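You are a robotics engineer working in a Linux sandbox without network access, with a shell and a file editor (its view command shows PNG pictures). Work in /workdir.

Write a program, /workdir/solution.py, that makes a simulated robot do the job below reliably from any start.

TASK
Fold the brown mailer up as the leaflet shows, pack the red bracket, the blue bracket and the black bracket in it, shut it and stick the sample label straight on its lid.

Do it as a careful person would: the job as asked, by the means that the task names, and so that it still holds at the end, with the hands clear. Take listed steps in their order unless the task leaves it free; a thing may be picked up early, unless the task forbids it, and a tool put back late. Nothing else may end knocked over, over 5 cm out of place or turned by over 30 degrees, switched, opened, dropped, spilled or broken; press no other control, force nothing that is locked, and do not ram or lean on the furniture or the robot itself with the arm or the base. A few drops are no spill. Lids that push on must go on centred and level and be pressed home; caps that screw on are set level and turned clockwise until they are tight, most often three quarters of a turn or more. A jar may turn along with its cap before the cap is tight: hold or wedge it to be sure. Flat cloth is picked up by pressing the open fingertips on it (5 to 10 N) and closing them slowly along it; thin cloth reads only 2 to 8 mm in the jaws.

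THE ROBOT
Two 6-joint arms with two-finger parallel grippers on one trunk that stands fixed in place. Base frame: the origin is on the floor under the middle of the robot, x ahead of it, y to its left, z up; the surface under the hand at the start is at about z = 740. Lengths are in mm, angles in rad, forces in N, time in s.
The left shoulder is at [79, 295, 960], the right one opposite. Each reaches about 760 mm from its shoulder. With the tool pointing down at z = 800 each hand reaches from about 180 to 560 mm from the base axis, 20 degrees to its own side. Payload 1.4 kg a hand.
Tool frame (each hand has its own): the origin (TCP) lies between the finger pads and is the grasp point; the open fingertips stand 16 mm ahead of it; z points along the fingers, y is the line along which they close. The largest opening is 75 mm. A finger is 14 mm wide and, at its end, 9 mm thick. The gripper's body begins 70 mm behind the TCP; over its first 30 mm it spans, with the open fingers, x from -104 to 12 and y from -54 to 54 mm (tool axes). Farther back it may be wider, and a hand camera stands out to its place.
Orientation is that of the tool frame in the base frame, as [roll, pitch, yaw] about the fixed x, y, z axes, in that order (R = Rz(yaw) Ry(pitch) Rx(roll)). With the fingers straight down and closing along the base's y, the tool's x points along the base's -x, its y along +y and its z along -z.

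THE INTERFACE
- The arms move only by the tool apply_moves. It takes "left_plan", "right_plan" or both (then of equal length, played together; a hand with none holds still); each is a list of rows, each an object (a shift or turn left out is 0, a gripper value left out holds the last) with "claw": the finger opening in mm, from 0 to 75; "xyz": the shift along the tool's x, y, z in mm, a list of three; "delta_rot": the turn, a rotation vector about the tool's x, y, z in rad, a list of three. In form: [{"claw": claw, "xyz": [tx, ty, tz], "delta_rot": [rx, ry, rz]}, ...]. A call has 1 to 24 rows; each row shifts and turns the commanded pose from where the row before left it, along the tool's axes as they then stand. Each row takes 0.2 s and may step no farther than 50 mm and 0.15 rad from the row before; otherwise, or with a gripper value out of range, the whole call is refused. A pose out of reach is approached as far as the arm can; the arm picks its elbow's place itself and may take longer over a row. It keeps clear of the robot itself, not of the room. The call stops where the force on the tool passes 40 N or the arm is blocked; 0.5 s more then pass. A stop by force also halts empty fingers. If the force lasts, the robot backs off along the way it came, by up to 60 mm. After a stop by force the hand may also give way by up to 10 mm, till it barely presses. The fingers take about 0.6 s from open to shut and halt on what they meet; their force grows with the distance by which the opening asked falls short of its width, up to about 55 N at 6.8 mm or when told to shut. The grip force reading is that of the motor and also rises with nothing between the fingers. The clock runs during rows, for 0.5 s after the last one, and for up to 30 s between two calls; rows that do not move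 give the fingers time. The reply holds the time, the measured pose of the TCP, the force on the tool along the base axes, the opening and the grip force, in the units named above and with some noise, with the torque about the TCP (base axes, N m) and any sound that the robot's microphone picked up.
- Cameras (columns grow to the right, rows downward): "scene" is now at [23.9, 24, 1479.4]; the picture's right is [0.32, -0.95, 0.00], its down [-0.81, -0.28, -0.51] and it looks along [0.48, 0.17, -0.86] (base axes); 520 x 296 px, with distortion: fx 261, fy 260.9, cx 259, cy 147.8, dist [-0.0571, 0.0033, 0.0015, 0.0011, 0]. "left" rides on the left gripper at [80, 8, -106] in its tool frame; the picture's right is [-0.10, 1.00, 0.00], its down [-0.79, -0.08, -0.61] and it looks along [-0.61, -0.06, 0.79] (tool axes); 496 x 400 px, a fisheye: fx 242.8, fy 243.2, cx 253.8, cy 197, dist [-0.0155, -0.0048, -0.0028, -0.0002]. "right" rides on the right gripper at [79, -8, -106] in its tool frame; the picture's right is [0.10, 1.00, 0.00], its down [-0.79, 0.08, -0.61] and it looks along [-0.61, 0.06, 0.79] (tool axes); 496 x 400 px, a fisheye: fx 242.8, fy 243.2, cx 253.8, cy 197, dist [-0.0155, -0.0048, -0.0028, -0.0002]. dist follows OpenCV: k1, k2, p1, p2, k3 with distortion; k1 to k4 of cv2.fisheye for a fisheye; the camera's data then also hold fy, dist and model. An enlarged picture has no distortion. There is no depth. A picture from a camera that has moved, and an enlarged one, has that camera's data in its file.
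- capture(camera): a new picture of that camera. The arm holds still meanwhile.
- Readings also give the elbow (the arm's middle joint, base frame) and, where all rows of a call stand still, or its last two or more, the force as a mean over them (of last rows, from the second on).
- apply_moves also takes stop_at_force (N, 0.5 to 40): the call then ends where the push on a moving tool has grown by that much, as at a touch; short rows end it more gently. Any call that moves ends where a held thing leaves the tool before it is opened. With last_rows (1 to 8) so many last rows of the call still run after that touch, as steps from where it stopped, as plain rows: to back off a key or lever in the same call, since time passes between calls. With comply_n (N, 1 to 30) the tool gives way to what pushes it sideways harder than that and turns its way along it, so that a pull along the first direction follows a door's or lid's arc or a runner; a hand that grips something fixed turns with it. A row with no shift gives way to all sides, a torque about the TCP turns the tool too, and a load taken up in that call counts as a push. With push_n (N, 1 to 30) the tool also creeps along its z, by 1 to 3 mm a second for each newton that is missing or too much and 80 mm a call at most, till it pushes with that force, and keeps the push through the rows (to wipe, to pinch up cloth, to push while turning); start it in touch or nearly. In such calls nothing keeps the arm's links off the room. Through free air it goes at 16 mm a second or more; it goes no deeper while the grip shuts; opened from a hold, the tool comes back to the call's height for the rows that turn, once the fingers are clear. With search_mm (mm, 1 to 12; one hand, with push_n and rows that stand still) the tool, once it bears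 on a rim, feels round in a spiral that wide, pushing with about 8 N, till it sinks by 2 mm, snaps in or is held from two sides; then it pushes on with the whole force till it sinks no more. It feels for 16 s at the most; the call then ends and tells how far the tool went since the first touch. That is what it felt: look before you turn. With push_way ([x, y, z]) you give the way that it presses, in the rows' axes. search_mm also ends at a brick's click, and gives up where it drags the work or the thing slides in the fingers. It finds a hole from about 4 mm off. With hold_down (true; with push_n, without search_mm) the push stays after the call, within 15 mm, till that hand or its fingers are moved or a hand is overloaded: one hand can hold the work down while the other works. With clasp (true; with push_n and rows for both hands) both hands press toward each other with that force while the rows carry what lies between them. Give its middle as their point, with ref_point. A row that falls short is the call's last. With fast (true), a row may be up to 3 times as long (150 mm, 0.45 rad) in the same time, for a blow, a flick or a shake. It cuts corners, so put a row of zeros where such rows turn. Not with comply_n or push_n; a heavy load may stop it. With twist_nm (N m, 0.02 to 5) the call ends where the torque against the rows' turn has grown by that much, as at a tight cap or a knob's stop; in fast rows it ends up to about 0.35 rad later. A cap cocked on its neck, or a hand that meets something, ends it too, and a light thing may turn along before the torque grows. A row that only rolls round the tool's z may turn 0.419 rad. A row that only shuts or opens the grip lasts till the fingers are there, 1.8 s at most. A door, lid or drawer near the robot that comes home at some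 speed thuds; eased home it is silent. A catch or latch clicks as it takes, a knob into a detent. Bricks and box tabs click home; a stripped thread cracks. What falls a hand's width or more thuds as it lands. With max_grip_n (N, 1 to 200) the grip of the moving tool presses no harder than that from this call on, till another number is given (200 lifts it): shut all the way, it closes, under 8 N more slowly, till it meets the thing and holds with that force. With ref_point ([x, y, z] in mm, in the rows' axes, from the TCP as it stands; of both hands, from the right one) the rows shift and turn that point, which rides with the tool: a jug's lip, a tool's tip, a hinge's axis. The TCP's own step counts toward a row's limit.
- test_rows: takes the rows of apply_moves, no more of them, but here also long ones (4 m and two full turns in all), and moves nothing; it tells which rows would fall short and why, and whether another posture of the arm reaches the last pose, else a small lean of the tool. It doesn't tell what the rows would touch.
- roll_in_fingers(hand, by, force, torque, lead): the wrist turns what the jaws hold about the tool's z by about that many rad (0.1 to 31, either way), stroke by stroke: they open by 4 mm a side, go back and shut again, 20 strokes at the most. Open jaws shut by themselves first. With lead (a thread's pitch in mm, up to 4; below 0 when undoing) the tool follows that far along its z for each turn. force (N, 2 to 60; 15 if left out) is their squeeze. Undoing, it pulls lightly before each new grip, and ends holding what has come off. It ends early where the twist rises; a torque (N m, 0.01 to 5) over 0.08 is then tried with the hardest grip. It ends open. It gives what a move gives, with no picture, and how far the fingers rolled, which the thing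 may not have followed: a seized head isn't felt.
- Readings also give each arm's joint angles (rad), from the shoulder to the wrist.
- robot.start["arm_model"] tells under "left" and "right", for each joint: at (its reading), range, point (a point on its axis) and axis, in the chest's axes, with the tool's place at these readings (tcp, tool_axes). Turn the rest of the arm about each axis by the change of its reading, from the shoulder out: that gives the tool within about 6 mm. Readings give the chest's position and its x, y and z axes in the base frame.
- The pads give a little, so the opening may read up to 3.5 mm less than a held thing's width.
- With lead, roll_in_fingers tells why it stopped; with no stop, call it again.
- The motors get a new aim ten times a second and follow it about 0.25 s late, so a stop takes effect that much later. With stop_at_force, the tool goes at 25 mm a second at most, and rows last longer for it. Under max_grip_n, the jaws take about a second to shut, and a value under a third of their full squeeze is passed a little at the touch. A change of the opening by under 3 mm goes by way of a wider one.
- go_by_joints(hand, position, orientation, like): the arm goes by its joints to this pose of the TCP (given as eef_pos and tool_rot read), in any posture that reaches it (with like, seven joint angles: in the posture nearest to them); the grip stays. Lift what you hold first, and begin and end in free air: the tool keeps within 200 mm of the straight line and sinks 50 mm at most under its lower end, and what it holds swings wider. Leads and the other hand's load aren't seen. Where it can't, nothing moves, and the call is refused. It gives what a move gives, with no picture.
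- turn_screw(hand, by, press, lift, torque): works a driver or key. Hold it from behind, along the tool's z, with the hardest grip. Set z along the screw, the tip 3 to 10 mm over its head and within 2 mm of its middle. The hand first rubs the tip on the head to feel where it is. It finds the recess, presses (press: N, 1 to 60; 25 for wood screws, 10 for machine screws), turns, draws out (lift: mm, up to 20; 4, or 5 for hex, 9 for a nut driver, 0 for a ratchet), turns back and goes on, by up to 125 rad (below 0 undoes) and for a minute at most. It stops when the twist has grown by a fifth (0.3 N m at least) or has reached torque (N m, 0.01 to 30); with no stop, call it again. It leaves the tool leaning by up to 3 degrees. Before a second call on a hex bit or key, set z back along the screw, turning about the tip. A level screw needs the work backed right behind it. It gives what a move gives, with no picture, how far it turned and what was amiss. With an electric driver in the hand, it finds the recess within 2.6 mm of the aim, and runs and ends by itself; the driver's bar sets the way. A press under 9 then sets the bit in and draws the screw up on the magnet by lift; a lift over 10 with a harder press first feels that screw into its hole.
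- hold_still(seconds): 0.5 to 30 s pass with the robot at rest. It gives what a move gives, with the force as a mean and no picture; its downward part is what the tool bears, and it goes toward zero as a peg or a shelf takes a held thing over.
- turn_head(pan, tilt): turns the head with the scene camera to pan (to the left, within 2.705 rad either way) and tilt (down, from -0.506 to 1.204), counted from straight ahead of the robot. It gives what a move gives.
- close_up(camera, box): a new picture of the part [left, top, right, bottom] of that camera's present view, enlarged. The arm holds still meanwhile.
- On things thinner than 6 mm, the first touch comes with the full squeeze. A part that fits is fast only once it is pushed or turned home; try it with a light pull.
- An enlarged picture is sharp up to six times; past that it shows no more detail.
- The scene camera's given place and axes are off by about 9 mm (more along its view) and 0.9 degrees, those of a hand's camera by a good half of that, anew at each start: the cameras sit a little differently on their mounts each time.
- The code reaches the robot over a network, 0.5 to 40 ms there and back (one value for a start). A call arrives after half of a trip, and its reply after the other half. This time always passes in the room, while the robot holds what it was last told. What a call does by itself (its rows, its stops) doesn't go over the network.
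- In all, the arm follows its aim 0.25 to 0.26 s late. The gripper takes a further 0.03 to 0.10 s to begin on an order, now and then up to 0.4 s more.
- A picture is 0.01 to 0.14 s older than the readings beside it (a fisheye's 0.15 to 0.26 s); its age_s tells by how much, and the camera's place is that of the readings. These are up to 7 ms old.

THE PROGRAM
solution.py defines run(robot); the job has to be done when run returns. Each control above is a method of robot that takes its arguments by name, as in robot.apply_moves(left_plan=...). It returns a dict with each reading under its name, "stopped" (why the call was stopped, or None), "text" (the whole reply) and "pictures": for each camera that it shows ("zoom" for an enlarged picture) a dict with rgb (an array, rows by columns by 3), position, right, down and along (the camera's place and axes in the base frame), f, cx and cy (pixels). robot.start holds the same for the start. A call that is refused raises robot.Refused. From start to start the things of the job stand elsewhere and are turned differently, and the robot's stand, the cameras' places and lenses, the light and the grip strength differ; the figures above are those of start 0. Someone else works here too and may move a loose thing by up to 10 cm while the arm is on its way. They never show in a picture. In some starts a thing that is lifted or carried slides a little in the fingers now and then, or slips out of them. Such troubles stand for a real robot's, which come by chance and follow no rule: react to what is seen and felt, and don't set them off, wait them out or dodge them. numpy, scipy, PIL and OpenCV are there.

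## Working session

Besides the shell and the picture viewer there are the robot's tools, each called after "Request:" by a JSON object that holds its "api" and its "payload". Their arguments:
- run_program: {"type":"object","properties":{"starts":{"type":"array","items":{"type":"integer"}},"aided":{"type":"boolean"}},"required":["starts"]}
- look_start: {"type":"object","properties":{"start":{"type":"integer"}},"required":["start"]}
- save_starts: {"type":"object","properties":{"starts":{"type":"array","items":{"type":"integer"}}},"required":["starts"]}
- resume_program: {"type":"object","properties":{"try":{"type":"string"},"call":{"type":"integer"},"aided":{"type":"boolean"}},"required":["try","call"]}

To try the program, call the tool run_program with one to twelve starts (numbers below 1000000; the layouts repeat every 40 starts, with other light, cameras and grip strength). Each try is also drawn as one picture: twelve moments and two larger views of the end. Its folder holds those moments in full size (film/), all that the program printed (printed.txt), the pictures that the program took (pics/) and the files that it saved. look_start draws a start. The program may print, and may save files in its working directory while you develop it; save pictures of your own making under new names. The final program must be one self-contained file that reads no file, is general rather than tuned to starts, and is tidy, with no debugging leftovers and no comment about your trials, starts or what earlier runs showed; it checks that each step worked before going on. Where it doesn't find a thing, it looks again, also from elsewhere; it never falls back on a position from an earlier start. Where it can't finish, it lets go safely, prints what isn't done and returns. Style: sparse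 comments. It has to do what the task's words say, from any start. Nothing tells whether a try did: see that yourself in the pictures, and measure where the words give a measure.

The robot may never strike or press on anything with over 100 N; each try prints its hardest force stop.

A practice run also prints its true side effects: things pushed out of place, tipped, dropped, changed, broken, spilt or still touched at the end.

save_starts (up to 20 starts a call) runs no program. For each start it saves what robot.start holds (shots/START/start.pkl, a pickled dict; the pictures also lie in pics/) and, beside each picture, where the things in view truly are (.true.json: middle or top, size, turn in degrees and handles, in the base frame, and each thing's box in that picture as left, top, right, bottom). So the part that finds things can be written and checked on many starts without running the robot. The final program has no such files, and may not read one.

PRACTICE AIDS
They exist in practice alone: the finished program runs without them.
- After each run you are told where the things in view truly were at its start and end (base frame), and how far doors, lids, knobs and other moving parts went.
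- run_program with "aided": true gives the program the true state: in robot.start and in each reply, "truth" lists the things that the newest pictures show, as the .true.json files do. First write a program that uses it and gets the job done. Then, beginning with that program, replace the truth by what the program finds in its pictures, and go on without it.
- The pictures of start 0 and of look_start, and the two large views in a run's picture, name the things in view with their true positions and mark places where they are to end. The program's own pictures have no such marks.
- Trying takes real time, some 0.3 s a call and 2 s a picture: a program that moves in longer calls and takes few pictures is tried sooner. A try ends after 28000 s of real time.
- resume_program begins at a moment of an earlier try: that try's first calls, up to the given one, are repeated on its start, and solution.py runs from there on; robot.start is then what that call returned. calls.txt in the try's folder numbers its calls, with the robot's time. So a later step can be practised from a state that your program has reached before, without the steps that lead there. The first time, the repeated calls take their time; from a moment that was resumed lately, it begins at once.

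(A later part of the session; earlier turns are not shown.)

View /workdir/runs/131_start46/film.png

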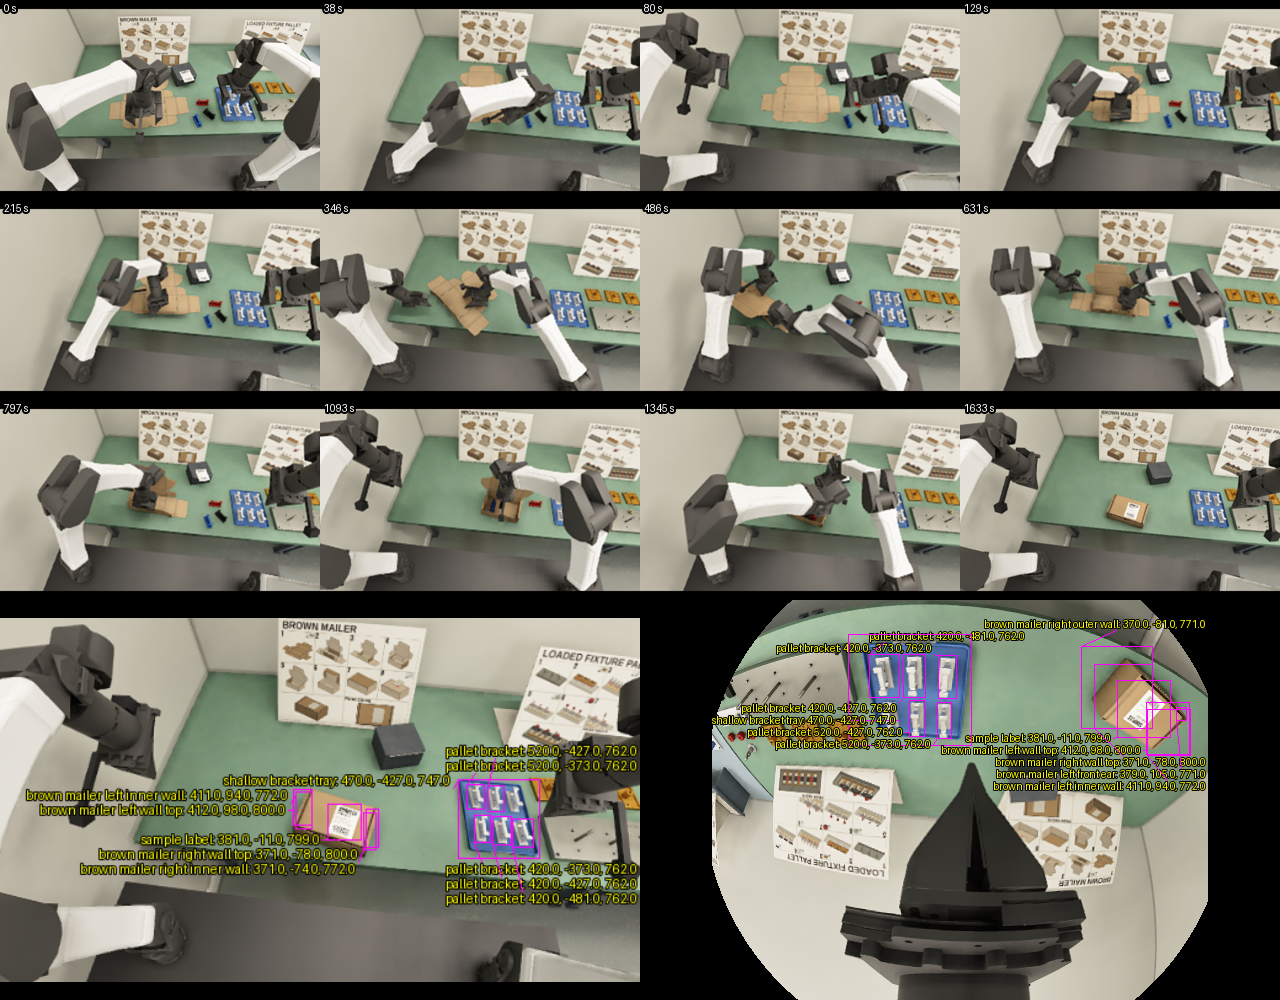

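```bash
cd /workdir; for s in 46 49 78; do echo == $s; python3 lg.py 131:$s | tail -28; done
```

```text
== 46
== 131:46 
lift_front #80 151s; #100 front=4
lift_front #100 183s; #126 front=16
lift_front #126 219s; #129 lfe=3; #153 front=28 lfe=-0
lift_front #153 254s; place (420 230 -120) 18 ['17'] 2s; #157 lo=96; ERR#157 lo:96/1; #173 (446 212 -119) d31 front=45 lo=1
set_front #176 309s; place (440 180 -130) 28 [] 1s; #179 rw=-3; #198 front=47; #221 front=87 lfe=-11 rfe=-11
set_back #221 393s; place (420 230 -120) 17 [] 2s
WTT set back wall upright: fingers missed back ear; withdraw #248; #260 (431 246 -121) d21 front=84 rw=-0; #265 li=-5
set_back #265 462s; place stay 18 [] 1s; #268 rt=-3; #299 (423 253 -123) d12 back=84 lo=4 lbe=-10 rbe=-10 rw=-6
close_side #299 551s; place (440 105 -90) 26 ['-99', '26'] 148s; #302 lfe=-8; #314 lo=1 lt=3 lw=3; #317 li=-2 rfe=-9; #332 lfe=86; #344 lbe=87; #348 rw=-9; #355 lt=31 li=11; #369 back=82 lo=38 lt=17 li=8; #384 back=87; [402] heard: click, click; #405 (447 118 -96) d18 lid=3 lo=89 lt=89 li=91 lfe=82; ERR#405 lfe:82/90; #413 lt=79 li=99 lfe=90 lbe=90
close_side #413 1014s; place (400 130 -80) 9 [] 50s; #416 front=86 lw=-0; #430 rt=0; #446 lo=92 rfe=73; tuck_ear right room 1; #457 rfe=64 rbe=89; #467 rfe=79; #477 (401 126 -78) d4 rt=6 ri=-6; #480 lid=-0; #487 ro=4 rt=29 ri=12; #490 ri=16; #501 lw=-3 ro=37 ri=-2; #504 rt=32; #522 (409 136 -75) d12 ro=90 rt=78 ri=102 rbe=86; ERR#522 rfe:78/90; #530 (401 132 -78) d14 lw=0 rfe=90 rbe=90
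pack #530 1408s; place (420 -70 -100) 16 ['13'] 4s; #536 tuck=3 ri=99; carry right room 0; #557 (423 -61 -101) d11 tuck=-0; #565 lo=89
pack #569 1486s; carry right room 3
pack #594 1526s; red bracket in right off [-4. 5.] 0.0; carry right room 0
fold_flaps #618 1564s; place stay 14 [] 1s; #639 rw=31; #655 (422 -68 -98) d9 lid=-4 rw=174; #667 tuck=52 lt=82 lw=-3; #671 rw=171; #681 (422 -73 -95) d5 lid=-1 lw=32; #700 (423 -72 -93) d7 lid=26 lw=171 rw=104; place (400 5 -110) 16 ['33'] 7s; #707 (399 7 -107) d8 tuck=77 lw=104; ERR#707 tuck:77/53
shut #707 1873s; #711 tuck=79; #718 (398 5 -107) d6 lid=23; [719] left meet 3.0(x2); #727 (391 8 -103) d12 front=89 lid=85 tuck=82 rt=81
press_lid #734 1935s; #746 lid=94
lay_label #746 1959s; no sample label in scene
smooth_label #773 2037s; label None
WTT press label on: label isn't to be seen on lid; withdraw #794; #798 lw=108 rw=88; #801 lw=112
smooth_label #801 2094s; label None
WTT press label on: label isn't to be seen on lid; withdraw #822
smooth_label #829 2151s; label None
WTT press label on: label isn't to be seen on lid; withdraw #850; #854 lw=115; #857 lw=118
smooth_label #857 2213s; #877 lw=121; label None
WTT press label on: label isn't to be seen on lid; withdraw #878; #882 lw=117
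smooth_label #885 2273s
== 49
== 131:49 
lift_front #80 147s; #100 front=5
lift_front #100 181s; #125 front=20
lift_front #125 219s; place (460 255 -140) 18 ['3'] 3s; #128 front=23; #143 (484 234 -131) d35 front=36
lift_front #146 264s; place (480 255 -140) 14 ['8'] 2s; #164 (473 261 -140) d9 front=43; #167 lo=3
set_front #167 307s; place stay 13 [] 1s; #194 front=86 lfe=-6 rfe=-7
set_back #194 362s; place stay 9 [] 1s; #229 (468 259 -143) d9 back=86 lbe=-10 rbe=-11 rw=-7
close_side #229 438s; place (420 180 -100) 8 ['0', '8'] 22s; #243 (416 182 -100) d4 back=81; #261 lfe=80; #264 rw=-10; #272 lbe=86; #276 front=83; #283 lt=31 li=12; #297 lo=37 lt=24 li=4; #312 front=86 back=87; #331 (421 177 -102) d9 lo=90 lt=91 li=88 lbe=83; ERR#331 lfe:78/90; #340 lt=80 li=99 lfe=90 lbe=90
close_side #340 765s; place (400 80 -90) -15 [] 100s; #389 rw=-7; pin left room 2; #405 rfe=69; #418 (410 88 -84) d17 rbe=69 rw=50; ERR#418 rfe:70/54; in curl
WTT close sides: right hand has no room; withdraw #418; #430 tuck=-3 lw=-4 rt=-4 ri=4 rfe=54; #435 lw=0
close_side #435 1049s; place (480 155 -90) 13 [] 33s; #460 lw=-2; #467 rfe=80; #470 lid=-3; curl right room -4; #477 rt=7 ri=-2; curl right room -3; #487 ro=3 rt=37 ri=8; #501 ro=34 rt=33 ri=0 rbe=73; #504 rbe=77; [525] heard: click, click; #528 (482 153 -88) d5 back=83 lid=0 ro=90 rt=74 ri=113 rfe=84 rbe=85; ERR#528 rw:50/83; #536 (473 132 -90) d23 rt=80 ri=100 rfe=90 rbe=90 rw=70
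pack #536 1360s; place (440 -20 -90) 18 ['13'] 3s; #553 lw=0
pack #575 1422s; red bracket in right off [0. 5.] 1.0
pack #600 1467s; black bracket in right off [-0. -6.] 1.0; carry right room 0
fold_flaps #624 1509s; place stay 14 [] 1s; #627 back=86 lid=-3; #646 tuck=0 rw=172; #658 tuck=53; #662 lw=-3; #672 lw=33; #690 (433 -20 -86) d9 lid=26 lw=173 rw=106; place (440 -20 -110) 15 ['33'] 9s; #697 (444 -22 -108) d8 lw=103
shut #697 1736s; #701 front=84 rt=83 ri=103 rw=103; #708 (443 -21 -108) d5 front=87 tuck=56; #717 (439 -18 -109) d6 back=89 lid=97 tuck=79; ERR#717 tuck:79/94 lid:97/83; #722 (436 -21 -109) d5 tuck=82
press_lid #722 1803s; #725 rfe=87; #734 front=90 lid=94 lfe=87
lay_label #734 1832s; sample label in right off [-6. 7.] 3.0; no sample label in scene
smooth_label #760 1907s; label [ 8. -11.] -2.1
end #784 1953s
== 78
== 131:78 
lift_front #80 164s; #100 front=4
lift_front #100 195s; #128 (418 87 -58) d6 front=14
lift_front #128 229s; #157 front=16
lift_front #157 268s; #186 front=19
lift_front #186 308s; place (420 205 -140) 26 ['-16'] 3s; #206 (434 183 -139) d26 front=49
set_front #209 368s; place (420 205 -140) 21 [] 1s; #212 rbe=-3; #227 (413 219 -140) d15 front=44; #231 rw=-3; #255 front=87 lfe=-11; ERR#255 rfe:-1/-13
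set_back #255 459s; place (380 280 -110) 9 [] 5s; #269 (376 278 -110) d4 rfe=-13; #304 (369 278 -112) d9 back=85 lo=3 lbe=-11 rfe=-10 rbe=-11 rw=-8
close_side #304 562s; place (440 105 -90) 19 ['-99', '19'] 116s; #318 front=83 lw=3; #321 back=83; #328 tuck=3; #336 lo=0 lfe=86; #348 lbe=89; #359 lt=32 li=12; #373 lo=36 lt=25 li=1; #388 front=87 back=87 lt=22 li=4; [406] right forearm leant 4 N; [408] heard: click, click; #411 (453 112 -94) d15 lo=89 lt=96 li=84 lfe=81; ERR#411 lfe:81/90 lt:96/80 li:84/99; #419 lt=80 li=100 lfe=90 lw=7
close_side #419 1003s; place (420 180 -100) 8 [] 49s; #452 rfe=82; tuck_ear right room -0; #463 rbe=90; #473 ri=-3; curl right room -5; in curl
WTT close sides: right hand has no room; withdraw #483; #495 ri=2
close_side #500 1271s; place (420 230 -70) 13 [] 22s; #514 (418 225 -71) d6 rbe=94; #532 (420 218 -70) d5 ri=-4; #542 rt=31 ri=15; #556 ro=30 rt=39 ri=-1; ERR#556 ri:-1/14 rt:39/22; #559 lw=4; #570 ro=38 rt=25 ri=3; #607 (427 236 -63) d25 back=84 ro=87 rt=48 ri=28 rfe=78; ERR#607 rfe:78/89; #615 (421 229 -70) d19 lw=7 ro=51 rt=43 ri=8 rfe=83
close_side #615 1609s; place stay 14 [] 1s; #626 rfe=86; [644] heard: click, click; #647 ro=90 rt=81 ri=105; #655 ri=100 rfe=90 rbe=90
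pack #655 1708s; place (400 -20 -100) 9 ['8'] 6s; #673 (391 -24 -100) d10; red bracket in left off [ 2. -18.] -1.0
pack #710 1813s; no red bracket in left; no red bracket in scene; red bracket in scene off [0. 7.] 2.0; no red bracket in left; no red bracket in scene
pack #745 1877s; black bracket in left off [ 13. -35.] 24.0; no black bracket in left; no black bracket in scene; no black bracket in left; no black bracket in scene
pack #781 1943s; blue bracket in right off [-2. 5.] 2.0
fold_flaps #805 1988s; place (420 -45 -100) 18 [] 3s; #830 (404 -42 -101) d10; #840 lw=4 rw=32; #844 back=86; #855 (400 -50 -97) d14 lid=-5 ro=97 rw=173; #867 (400 -48 -96) d4 tuck=52 lw=-0; #881 (397 -50 -93) d8 lid=-1 lw=33; #899 (397 -51 -90) d9 lid=24 lw=175 rw=103; place (380 -20 -110) 14 ['32'] 3s; #906 (384 -25 -108) d8 tuck=72 lw=104 rbe=93; ERR#906 tuck:72/52
shut #906 2348s; #909 lid=22; shut right room 2; [914] left meet 10.0; #916 (383 -27 -108) d5 tuck=80 ro=92(x2); in shut
WTT shut lid: a hand fell short; withdraw #917(x3); #930 (380 -26 -110) d6 tuck=51; #936 ro=90 ri=103
shut #936 2399s; #955 (379 -25 -106) d10 back=89 lid=80 tuck=76; #961 tuck=81
press_lid #961 2460s; #973 lid=94 lfe=93
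lay_label #973 2486s; no sample label in scene
smooth_label #999 2545s; label [ 2. -9.] 0.6
end #1023 2585s
```

```bash
cd /workdir && for s in 59 44 42 56 52; do python3 lg.py 131:$s | cut -c1-900; done
```

```text
== 131:59 
lift_front #80 143s; #99 front=6 lw=-3
lift_front #99 174s; #127 (416 285 52) d17 front=13
lift_front #127 213s; #155 (405 296 51) d16 front=22
lift_front #155 250s; #183 (395 305 51) d14
lift_front #183 285s; place (380 330 -130) 14 ['-25'] 13s; #202 (388 303 19) d5 front=50
set_front #205 343s; place (380 330 -130) 14 [] 19s; #224 (395 338 -106) d28 lw=1; #269 front=84 lfe=-5 rfe=-4
set_back #269 491s; place (380 330 -110) -0 [] 69s; take_ear right room 1; #354 (372 341 -112) d15 back=86 lid=3 lo=4 lbe=-14 rbe=-12 rw=-5
close_side #354 657s; place (420 205 -90) 19 ['-99', '19'] 75s; #357 li=-3 ro=3 rt=-3 ri=-3; #371 ro=0 rt=0 ri=-0; #378 lo=1 li=0; #386 lfe=85; #390 rw=-7; #398 back=82 lbe=83; #409 lt=34 li=14; #423 lo=38 lt=22 li=5; #439 (418 210 -89) d6 back=88; [454] heard: click, click; #457 (421 208 -88) d5 back=85 lo=89 lt=88 li=91; #465 (418 206 -90) d6 lt=79 li=99 lfe=90 lbe=90
close_side #465 1046s; place (380 230 -100) -2 [] 43s; #479 rfe=-7; in pin
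WTT close sides: left hand has no room; withdraw #479
close_side #486 1130s; place (340 230 -90) -5 [] 16s; in pin
WTT close sides: left hand has no room; withdraw #500; #504 rt=-4 ri=5
close_side #507 1190s; place (340 255 -90) -13 [] 19s; in pin
WTT close sides: left hand has no room; withdraw #523; #530 ri=2
close_side #530 1265s; place (380 230 -100) -19 [] 35s; in pin
WTT close sides: left hand has no room; withdraw #545; #552 rt=-1
close_side #552 1353s; blue bracket in left off [ 3. 16.] -3.0; blue bracket in left off [ 3. 12.] -2.0; place (320 55 -80) -12 [] 155s; in pin
WTT close sides: left hand has no room; withdraw #621
close_side #628 1571s
== 131:44 
lift_front #82 156s; #101 front=5
lift_front #101 187s; #127 front=18
lift_front #127 223s; place (400 205 -130) 13 ['-16'] 3s; #148 (416 188 -131) d23 front=48
set_front #151 271s; place (440 230 -140) 22 [] 1s; #154 ro=-3; #169 (439 244 -141) d14 front=43 ro=-0; #196 front=86 lfe=-7 rfe=-7
set_back #196 363s; place (500 305 -150) 14 [] 2s; #245 (493 303 -152) d8 back=86 lbe=-5 rbe=-11 rw=-7
close_side #245 458s; place (480 180 -80) 12 ['-99', '12'] 43s; #248 lo=3 lbe=-9; #260 back=82; #264 tuck=3 lo=0; #271 lw=3; #279 front=83 lfe=83; #291 lbe=82; ERR#291 lfe:84/72; #302 lt=36 li=13 lfe=72; #316 front=78 lo=38 lt=20 li=6 lfe=80; #332 (478 181 -79) d5 front=86 back=87 lt=14 li=11; [357] heard: click, click; #360 (483 179 -79) d6 front=82 back=84 lo=89 lt=91 li=95 lfe=83; #369 (479 178 -81) d7 lt=79 li=99 lfe=90 lbe=90
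close_side #369 834s; place (420 180 -100) 0 [] 99s; #417 (416 180 -100) d4 tuck=-0; pin left room 3; tuck_ear right room 4; #436 rfe=79; tuck_ear right room 0; #448 rbe=86; #458 (416 174 -99) d6 ri=-3; curl right room -3; in curl
WTT close sides: right hand has no room; withdraw #468; #480 rt=-6 ri=4
close_side #485 1166s; place (380 205 -70) 8 [] 24s; #510 rw=-10; #517 (384 197 -68) d9 rt=22 ri=37 rbe=95; ERR#517 rt:22/6 ri:37/52; #531 lfe=87 ro=40 rt=11 ri=15; #569 (384 205 -68) d6 ro=54 rt=31 ri=70 rfe=83; ERR#569 rbe:96/86; #577 (377 203 -69) d9 rfe=80 rbe=81
close_side #577 1415s; place (460 80 -90) 9 [] 8s; #580 ro=51; #602 rw=-7; #636 (471 92 -83) d20 ro=59 rt=47 ri=61 rfe=85 rbe=85; #644 (463 82 -88) d19 ro=52
close_side #644 1563s; place (460 80 -90) 9 [] 14s; #647 ri=64; roll right room 1; #689 rt=35 ri=81 rfe=82; #697 lfe=85 rw=-10
close_side #697 1705s; place (460 80 -90) 9 [] 15s; roll right room 1
close_side #750 1844s; place (460 80 -90) 9 [] 13s; #761 rw=-7; roll right room -1; #798 rt=29
close_side #806 1994s; place (460 80 -90) 9 [] 15s; #809 ri=78; #820 rbe=82; #823 rbe=85; #865 (461 76 -90) d6 rfe=92; ERR#865 rfe:92/82; #873 (460 82 -90) d6 rfe=84
close_side #873 2171s; place stay 9 [] 2s; #876 tuck=3 ri=76; #926 rt=32
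close_side #926 2321s; place stay 9 [] 1s
close_side #979 2446s; place stay 8 [] 2s; #1032 tilt6 ro=90 rt=78 ri=100; ERR#1032 rt:78/15 ri:100/84 ro:90/80 pose(454 62 -91) 6views
WTT close sides: mailer doesn't lie on bench as it should; withdraw #1032; ERR#1050 rt:78/21 ro:90/65 pose(414 70 -90) 9views; #1064 (414 92 -87) d50 tuck=12 lw=5 ro=53 rt=17 ri=83 rw=-3; ERR#1064 6views; #1069 tuck=2 ri=80 rfe=81 rw=-7
close_side #1069 2701s; place (460 80 -90) 9 [] 8s; #1072 lw=1; #1086 rt=20; #1130 ri=73 rfe=84 rbe=89
close_side #1138 2823s
GAVE UP couldn't close sides
== 131:42 
lift_front #80 142s; #99 front=5
lift_front #99 172s; #122 front=17
lift_front #122 209s; #125 lfe=3; #147 front=27
lift_front #147 244s; place (400 255 -160) 15 ['-99'] 62s; #200 (396 259 -161) d6 front=47 lbe=3; #203 rbe=-3
set_front #203 360s; place stay 12 [] 0s; #230 front=87 lfe=-13 rfe=-14
set_back #230 410s; place (380 305 -110) 15 [] 3s; #245 rbe=0; #280 (369 311 -112) d11 back=85 lo=4 li=-3 lbe=-9 rbe=-10 rw=-7
close_side #280 504s; place (420 180 -90) 18 ['-2', '18'] 73s; #294 lw=3; #297 lo=1 li=-0; #312 front=83 lfe=76; #324 back=81 lbe=87; #335 lt=33 li=13; #349 front=79 lo=42 lt=20 li=3; [359] right forearm leant 5 N; #364 (418 184 -88) d8 front=86 back=86 lo=37 lfe=80 rw=-10; [388] heard: click, click; #391 front=83 back=83 lo=90 lt=86 li=93; ERR#391 lfe:81/89; #399 lt=79 li=99 lfe=90 lbe=90
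close_side #399 907s; #414 rw=-7; place (460 155 -100) -0 [] 133s; #481 rfe=73; tuck_ear right room 2; #493 rbe=85; #503 (461 151 -99) d6 lw=0 rt=3; curl right room -1; in curl
WTT close sides: right hand has no room; withdraw #513; #525 rt=-0 rw=-3; #530 ri=3 rw=-6
close_side #530 1269s; place (400 205 -60) 13 [] 29s; #533 rbe=90; #544 lt=82 lw=3 rbe=96; #547 li=102; #555 (406 202 -60) d5 lid=3; #562 (411 198 -58) d7 rt=18 ri=36 rbe=85; #565 rt=13 ri=42; #576 ro=36 ri=18 rfe=77; #579 rt=9 rbe=88; #620 ro=90 rt=78 ri=100; ERR#620 ri:100/75 rt:78/25 ro:90/51 6views
WTT close sides: mailer doesn't lie on bench as it should; withdraw #620; #632 (409 200 -60) d6 ro=53 rt=13 ri=84 rfe=82 rbe=81 rw=-2; #637 lfe=87 rw=-5
close_side #637 1571s; place stay 9 [] 9s; #683 (412 195 -61) d6 rt=32 ri=60 rfe=85; #691 ro=50 ri=62
close_side #691 1707s; place (400 205 -60) 13 [] 14s; #705 lfe=85; #752 (403 196 -61) d11 rt=14 ri=81 rfe=95 rbe=84; ERR#752 rfe:95/83; #760 (397 202 -60) d8 rfe=87
close_side #760 1875s; place stay 10 [] 5s; #763 ro=53; #771 rbe=82; #807 (400 198 -61) d6 ro=56 rt=24 ri=69; #815 (395 203 -61) d7 ro=52 rfe=83
close_side #815 2021s; place stay 10 [] 9s; #863 (400 199 -62) d5 ro=55 rt=19 ri=72; #871 (397 204 -61) d6 li=99 ro=52 ri=76
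close_side #871 2177s; place stay 11 [] 2s; #874 lbe=87; #917 (400 198 -62) d6 rt=13 ri=82 rbe=85
close_side #925 2331s; place stay 11 [] 1s; #928 rbe=82; #974 (399 196 -63) d11 ro=55 rt=23 ri=106; ERR#974 ri:106/65; #982 (397 204 -62) d9 rt=11 ri=82
close_side #982 2465s; place stay 10 [] 2s; #993 rt=15; ERR#993 rt:15/29; #1027 (399 199 -63) d7 ro=52 rt=20 ri=76 rfe=86 rbe=85; #1035 (397 203 -62) d5 front=86
close_side #1035 2585s; place (440 230 -70) 12 [] 6s; #1049 rfe=83; #1094 rt=29; #1102 ri=79 rbe=83
close_side #1102 2710s; place stay 11 [] 2s; #1149 (442 225 -70) d5 rt=21 ri=76 rfe=86 rbe=85
close_side #1157 2807s
GAVE UP couldn't close sides
== 131:56 
lift_front #83 158s; #102 front=4
lift_front #102 186s; #105 lfe=4; #122 front=8
lift_front #122 214s; #146 front=20
lift_front #146 245s; place (480 255 -140) 18 ['19'] 2s; #165 front=49 lo=3
set_front #168 282s; place stay 18 [] 0s; #178 lfe=1 rbe=3; #193 front=88 lfe=-13; ERR#193 rfe:-2/-14
set_back #193 335s; place stay 18 [] 0s; #196 rfe=-3; #227 (475 253 -143) d10 front=85 back=85 lbe=-10 rfe=-9 rbe=-12 rw=-7
close_side #227 408s; #242 lfe=-10; place (440 105 -90) 2 ['-13', '2'] 99s; #246 ri=-3; #257 back=83; #267 ri=-0; #275 lfe=81 lw=3; #287 back=78 lbe=87; #298 lt=16 li=38; #312 lo=36 li=15; #328 back=86 lt=13; #366 (453 101 -89) d12 lo=51 lt=30 li=75 lfe=84; #374 (446 99 -90) d8 lt=20 li=84
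close_side #374 851s; place (440 105 -110) 13 [] 17s; #388 back=83 li=87; #391 lw=-0; #409 front=88 back=85 lid=3 lt=17 rw=-10; [435] (left hand): 40N; #439 (439 108 -105) d11 lt=20 li=73 lbe=82; #447 lt=18 li=79 lbe=86 lw=3 rfe=-11 rbe=-15
close_side #447 1053s; place (440 105 -110) 13 [] 11s; #451 lid=-0; #465 rw=-8; #478 lid=2; #515 (443 104 -105) d11 front=84 lt=27 li=76 rw=-10
close_side #523 1221s; place (440 105 -110) 13 [] 15s; #541 li=79 rw=-8; #560 front=87; #599 tilt12 lo=90 lt=78 li=100; ERR#599 lo:90/60 lt:78/16 ro:1/12 pose(437 107 -101) 6views
WTT close sides: mailer doesn't lie on bench as it should; withdraw #599; #628 (414 106 -99) d34 back=82 lo=46 lt=19 li=82 lfe=79 lw=-0 ro=8 rfe=-15; #633 lt=15 li=87
close_side #633 1614s; place (440 105 -110) 13 [] 9s; #636 lfe=81; #647 (436 104 -110) d4 front=85; #651 lid=-0; #669 (434 107 -108) d6 front=88 lw=4; #706 (437 104 -106) d7 front=85 lo=52 lt=32 li=75; #714 lt=24 li=85
close_side #714 1812s; place (440 105 -110) 13 [] 9s; #729 lfe=84; #751 back=85; #789 (442 105 -106) d8 li=80; #797 lt=27 lfe=91; ERR#797 lfe:91/83
close_side #797 2032s; place (440 105 -110) 13 [] 11s; #815 lw=1; #834 lid=2 lfe=86 rbe=-17; #875 tilt15 lo=90 lt=78 li=100; ERR#875 lo:90/60 lt:78/23 ro:7/15 pose(435 110 -100) 6views
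WTT close sides: mailer doesn't lie on bench as it should; withdraw #875; #888 (411 111 -102) d35 back=81 lo=47 lt=23 li=79 lfe=80 lbe=102; #893 ri=-3; ERR#893 lbe:101/87
close_side #893 2333s; place (480 130 -100) 11 [] 5s; #896 lid=-0; #907 lbe=91; #910 lbe=87; #929 lfe=83 lw=7; #967 (479 126 -95) d10 lo=52 lt=28 li=77 rbe=-15; #975 li=80
close_side #975 2511s; place stay 13 [] 1s; #978 lt=25; #996 back=86 lw=12; #1036 (487 121 -93) d13 back=83 tuck=-3 lt=31 li=94; ERR#1036 li:94/76; #1044 lt=21 li=86
close_side #1044 2655s; place (480 130 -100) 11 [] 7s; #1058 (476 129 -100) d4 back=80 tuck=-1; #1080 (475 131 -98) d5 back=88(x2); #1117 (482 124 -96) d11 back=83 lt=30 li=76 rw=-10; #1125 lt=24 li=84 lw=15
close_side #1125 2802s; place stay 12 [] 1s; #1181 (487 123 -98) d10 tuck=-7 lo=55 lt=21 li=76 lfe=86 lbe=83; #1189 back=79 tuck=-4 li=80 lw=52
close_side #1189 2920s; place stay 11 [] 1s; #1205 back=73 lbe=85 lw=44; #1240 ri=0; #1248 back=77 lt=18 lw=40
close_side #1248 3024s
GAVE UP couldn't close sides
== 131:52 
lift_front #80 155s
lift_front #102 188s; #122 front=4
lift_front #122 217s; #151 (519 93 10) d9 front=10
lift_front #151 253s; [158] (left hand): 40N
WTT raise front wall: (left hand): 40N; withdraw #159
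lift_front #171 288s; #174 li=3
lift_front #198 331s; #201 rt=-3; #226 (513 117 6) d16 front=22
lift_front #226 369s; place (420 205 -120) 17 ['14'] 2s; #229 ri=3; #244 (468 141 -30) d15 front=48
set_front #247 411s; place (440 180 -130) 16 [] 1s; #266 (461 167 -130) d24; #284 (433 187 -130) d10; #311 front=86 lfe=-9 rfe=-10
set_back #311 552s; place (420 205 -120) 14 [] 3s; #359 (405 208 -122) d13 back=85 lbe=-9 rbe=-11 rw=-6
close_side #359 659s; place (440 155 -100) 18 ['18', '-59'] 47s; #362 rfe=-7; #373 (436 159 -100) d6 back=82 lw=3; #391 front=82 rfe=84; tuck_ear right room 3; #403 rbe=90; #413 back=79 rt=1 ri=-2; curl right room 3; #423 ri=1; in curl
WTT close sides: right hand has no room; withdraw #423; #435 lt=-3; #440 ri=5
close_side #440 926s; place (400 155 -90) 20 [] 5s; #443 li=6; #454 rbe=93; #464 tuck=3; #471 rt=22 ri=30 rbe=90; ERR#471 ri:30/46; #474 rt=13 ri=41; #485 back=82 ro=42 ri=10; #500 front=86 back=86 rbe=92; #539 (410 165 -91) d15 lid=3 ro=53 rt=23 ri=80; #547 front=83 rbe=87
close_side #547 1188s; place stay 17 [] 2s; #568 (412 157 -91) d5 front=86; #606 (413 161 -94) d9 front=83 rt=37 ri=66 rfe=81; #614 lid=-1 rt=24 ri=80
close_side #614 1339s; place stay 17 [] 1s; #617 rfe=84; #635 (414 157 -94) d4 front=86; #673 (417 160 -96) d7 front=83 back=83 rt=29 ri=75; #681 rbe=84
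close_side #681 1487s; place stay 16 [] 1s; #702 (418 151 -96) d9 front=86 back=87; #739 (420 152 -98) d6 back=83
close_side #747 1642s; place stay 12 [] 1s; #768 (421 142 -97) d6 back=87; #803 ri=71; #811 rt=32
close_side #811 1796s; place stay 11 [] 2s; #857 (425 137 -99) d6 back=82 ri=75
close_side #865 1932s; place stay 11 [] 2s; #887 (426 128 -99) d7 back=87; #923 (429 128 -102) d7 back=84 ri=72; #931 rt=28 ri=79
close_side #931 2111s; place stay 13 [] 1s; #955 (430 117 -101) d9 back=87; #992 (435 122 -104) d11 back=81; #1000 rt=24 ri=82
close_side #1000 2309s; place stay 9 [] 2s; #1023 back=87; #1060 (439 117 -106) d7 back=84 ri=79
close_side #1068 2470s; place (400 155 -90) 20 [] 5s; #1086 ri=82; #1104 (408 148 -90) d8 back=87; #1142 (410 152 -92) d8 back=83 ri=77; #1150 rt=27
close_side #1150 2639s; place stay 12 [] 1s; #1171 (412 145 -92) d6 back=87; #1209 (416 147 -94) d8 front=84 back=83 rt=35 ri=71
close_side #1217 2761s
GAVE UP couldn't close sides
```

```bash
cd /workdir && for s in 40 47 53 76; do python3 lg.py 131:$s | cut -c1-900; done; tail -20 runs/131_start53/log.txt
```

```text
== 131:40 
lift_front #81 151s; #101 front=4
lift_front #101 182s; #129 front=10
lift_front #129 219s; #132 lfe=3; #158 front=14
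lift_front #158 255s
lift_front #186 290s; #214 front=29
lift_front #214 327s; place (400 255 -130) 15 ['-26'] 3s; #233 (396 266 -130) d12 front=47
set_front #236 375s; place stay 19 [] 0s; #264 front=85 lfe=-9 rfe=-4
set_back #264 433s; place (380 330 -110) -3 [] 3s; ERR#267 rfe:-3/-10; #278 (377 327 -110) d4 lo=3 rfe=-9; take_ear right room -5; #313 (372 331 -111) d7 front=82 back=85 lbe=-12 rbe=-11 rw=-7
close_side #313 526s; #330 lt=-3 li=-3; place (400 180 -100) 16 ['-99', '16'] 204s; #364 lfe=82; #376 back=82 lbe=84; #380 lt=-0 li=-0; #387 lt=29 li=21; #401 lo=36 lt=26 li=5; #416 front=86 back=88; #452 (406 178 -98) d8 back=84 lo=89 lt=89 li=89; ERR#458 li:88/102; [460] heard: click, click; #467 lt=79 li=99 lfe=90 lbe=90
close_side #467 1075s; place (340 255 -90) -5 [] 19s; pin left room -5; tuck_ear right room -3; #501 rfe=80; tuck_ear right room 2; #513 rbe=89; #516 lid=3 rfe=76; #523 (341 247 -90) d4 rt=4 ri=-4; #526 rfe=80; curl right room -3; #533 lid=-1; in curl
WTT close sides: right hand has no room; withdraw #533; #545 ri=0; #550 lw=3 rt=1
close_side #550 1299s; place (400 205 -100) -1 [] 13s; pin left room 0; #576 (402 203 -97) d6 rfe=77; #583 (400 197 -98) d6 ri=-2; curl right room -3; #593 rfe=79; in curl
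WTT close sides: right hand has no room; withdraw #593; #605 ri=2; #610 lfe=86
close_side #610 1461s; place (360 180 -90) -4 [] 11s; pin left room 0; #635 rt=-2; #642 (358 171 -89) d7 ri=-1; curl right room 4; #652 (359 166 -89) d5 lw=-0; in curl
WTT close sides: right hand has no room; withdraw #652; #669 ri=3
close_side #669 1619s; blue bracket in right off [-0. 6.] 3.0; #684 lfe=84 lw=2; place (340 80 -80) -15 [] 50s; #703 (319 123 -72) d52 front=89 lid=2 rfe=70 rbe=95; ERR#703 6views; pin left room -5; in curl
WTT close sides: right hand has no room; withdraw #726; #734 (347 75 -79) d10 lw=-3 rt=-8 ri=10 rbe=88; #738 lw=1
close_side #738 1767s; place (380 230 -100) -6 [] 15s; pin left room -2; #771 (376 218 -99) d7 rt=2 ri=-3 rfe=78; curl right room -6; in curl
WTT close sides: right hand has no room; withdraw #781; #793 lid=-1 rt=-3 ri=3
close_side #798 1960s
== 131:47 
lift_front #83 155s; #103 front=5
lift_front #103 187s; #131 (501 146 -21) d11 front=17
lift_front #131 225s; #159 (503 149 -21) d4 front=31
lift_front #159 262s; place (420 230 -130) 16 ['-16'] 5s; #179 (468 243 -118) d29 front=45
set_front #182 327s; place (460 230 -140) 20 [] 0s; #201 front=48; #228 front=86 lfe=-7 rfe=-7
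set_back #228 412s; place (480 330 -140) 19 [] 2s; #276 (477 335 -141) d7 back=86 lo=3 lbe=-9 rbe=-11 rw=-7
close_side #276 508s; place (480 155 -70) 8 ['-23', '8'] 128s; #279 rfe=-5; #292 back=81 lw=3; #306 front=83 lo=0; tuck_ear left room 2; #325 lfe=82; #336 lbe=87; #347 lt=38 li=11; #350 lt=35; #361 lo=34 li=-4; #377 front=86 back=87 lt=38; [392] heard: click, click; #395 (486 151 -68) d9 lo=89 lt=76 li=110 lfe=85; #404 lt=80 li=100 lfe=90 lbe=90
close_side #404 967s; blue bracket in left off [-1. -5.] -1.0; place (420 205 -100) -0 [] 132s; pin left room -4; #470 (418 198 -98) d6 rfe=84; tuck_ear right room 1; #482 rbe=90; #485 rfe=81; curl right room 2; #492 (416 192 -99) d6 tuck=3 rfe=83; #495 lw=0; curl right room -7; #502 (420 198 -96) d11 rt=33 ri=8; lift right room 4; #516 ro=38 rt=28 ri=0; roll right room -5; [535] heard: click, click; [536] right meet 8.0; #538 (422 204 -97) d6 ro=92 rt=79 ri=106; #548 (416 199 -100) d10 ro=89 ri=100 rfe=90
pack #548 1397s; place (500 55 -80) 16 ['-99'] 10s; #554 front=91 back=84; #565 tuck=0; #575 lw=4
pack #587 1484s; #600 front=88 lt=82
pack #612 1522s
fold_flaps #635 1557s; place (440 30 -90) 4 [] 11s; #638 rw=-10; #649 li=103; #659 back=88 lt=86 lw=-1 rw=-6; #669 lid=-3 lw=29; #673 rw=-2; #685 (438 31 -89) d5 lw=178; #697 tuck=53 rt=81 rw=-5; #702 lw=175; #712 rw=33; #716 lbe=94; #727 lw=105 rw=171; place (380 30 -80) 13 ['25'] 9s; #734 (390 26 -82) d12 lid=1 rw=108
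shut #734 1892s; #738 back=85(x3); in shut
WTT shut lid: a hand fell short; withdraw #744; [746] left meet 15.0(x2); #752 lid=-2 rw=103; #759 rw=108
shut #759 1938s; #763 lid=1; [768] right meet 19.0; #770 (385 26 -81) d4 rw=104(x2); in shut
WTT shut lid: a hand fell short; withdraw #771; #784 front=93; #790 front=89 rw=108
shut #790 1997s(x2); #801 (385 26 -81) d4 rw=104(x2); in shut
WTT shut lid: a hand fell short; withdraw #802; #815 front=94; #821 front=89
shut #821 2065s; #825 rw=109(x2); #832 rw=103(x2); in shut
WTT shut lid: a hand fell short; withdraw #833; #846 front=93; #852 front=89 rw=108
shut #852 2127s(x2); in shut
WTT shut lid: a hand fell short; withdraw #861; #874 (381 25 -80) d4 front=93 rw=104; #880 front=89 rfe=93
shut #880 2195s
== 131:53 ; no red bracket in scene; no black bracket in scene; no black bracket in right; no black bracket in left; no black bracket in right; no black bracket in left
GAVE UP black bracket isn't to be seen
== 131:76 
lift_front #80 147s; #98 front=5
lift_front #98 178s; #126 front=12
lift_front #126 216s; #155 (462 272 -72) d4 front=28
lift_front #155 255s; place (440 230 -110) 13 ['-24'] 6s; #174 (459 225 -106) d22 front=45
set_front #177 304s; place (420 230 -110) 16 [] 1s; #199 front=48; #223 front=85 lfe=-5 rfe=-5
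set_back #223 403s; place (460 305 -130) 18 [] 4s; #271 (454 302 -132) d8 back=85 lbe=-10 rbe=-11 rw=-8
close_side #271 499s; place (460 130 -80) 14 ['-99', '14'] 58s; #287 front=82 back=82; #305 lfe=83; #316 lbe=84; #327 lt=40 li=9 lw=3; #341 lo=39 lt=28 li=-1; #356 front=85 back=88 lt=31; [378] heard: click, click; #381 (472 137 -80) d12 lo=90 lt=81 li=102; ERR#381 lbe:82/90 lfe:81/90; #389 (469 135 -81) d4 li=100 lfe=90 lbe=90 lw=0
close_side #389 887s; place (420 230 -90) 5 [] 24s; #422 rfe=75; tuck_ear right room 1; #433 rfe=71 rbe=84; #443 rfe=75; curl right room 3; in curl
WTT close sides: right hand has no room; withdraw #453; #465 back=85 rt=-4 ri=6
close_side #470 1139s; place (500 130 -100) 10 [] 10s; #473 rbe=87; #487 (508 124 -101) d11; [492] (left hand): arm was blocked (hand on something outside)(x3)
WTT close sides: left arm is held up; withdraw #497; #508 (480 108 -96) d35 rt=3 ri=-0 rbe=84; ERR#508 6views
close_side #512 1243s; place (500 155 -100) 13 [] 21s; #515 lfe=86; #526 (492 155 -100) d8 rt=5; #544 rt=37 ri=10; #547 rt=42 ri=6; #558 ro=36 rt=36 ri=-5 rfe=78; #561 rbe=88; [579] heard: click, click; #582 ro=90 rt=81 ri=105 rfe=82; ERR#582 rfe:82/90; #590 lfe=84 ri=100 rfe=90
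pack #590 1456s; no blue bracket in scene; no blue bracket in scene; place (460 30 -80) 14 ['-99'] 2s; #597 lw=-3
WTT pack brackets: fingers missed black bracket; withdraw #614; #622 (456 27 -78) d4 lw=-0
pack #626 1518s; no blue bracket in scene; no blue bracket in scene; place (400 80 -90) 21 ['-19'] 9s; #633 front=87; #644 (388 78 -90) d12; #655 tuck=3
pack #668 1603s
pack #694 1642s
pack #718 1684s; no blue bracket in left; no blue bracket in scene; no blue bracket in left; no blue bracket in scene
WTT pack brackets: fingers missed blue bracket; withdraw #732
pack #744 1730s; blue bracket in left off [-21. -41.] -49.0; no blue bracket in left; no blue bracket in scene; no blue bracket in left
WTT pack brackets: fingers missed blue bracket; withdraw #761; [764] left arm can't take that pose from this posture 0.0; #769 (399 67 -91) d15 tuck=0
pack #774 1787s
   no red bracket in scene
   no black bracket in scene
   no black bracket in right
   no black bracket in left
   no black bracket in right
   no black bracket in left
GAVE UP the black bracket isn't to be seen
```

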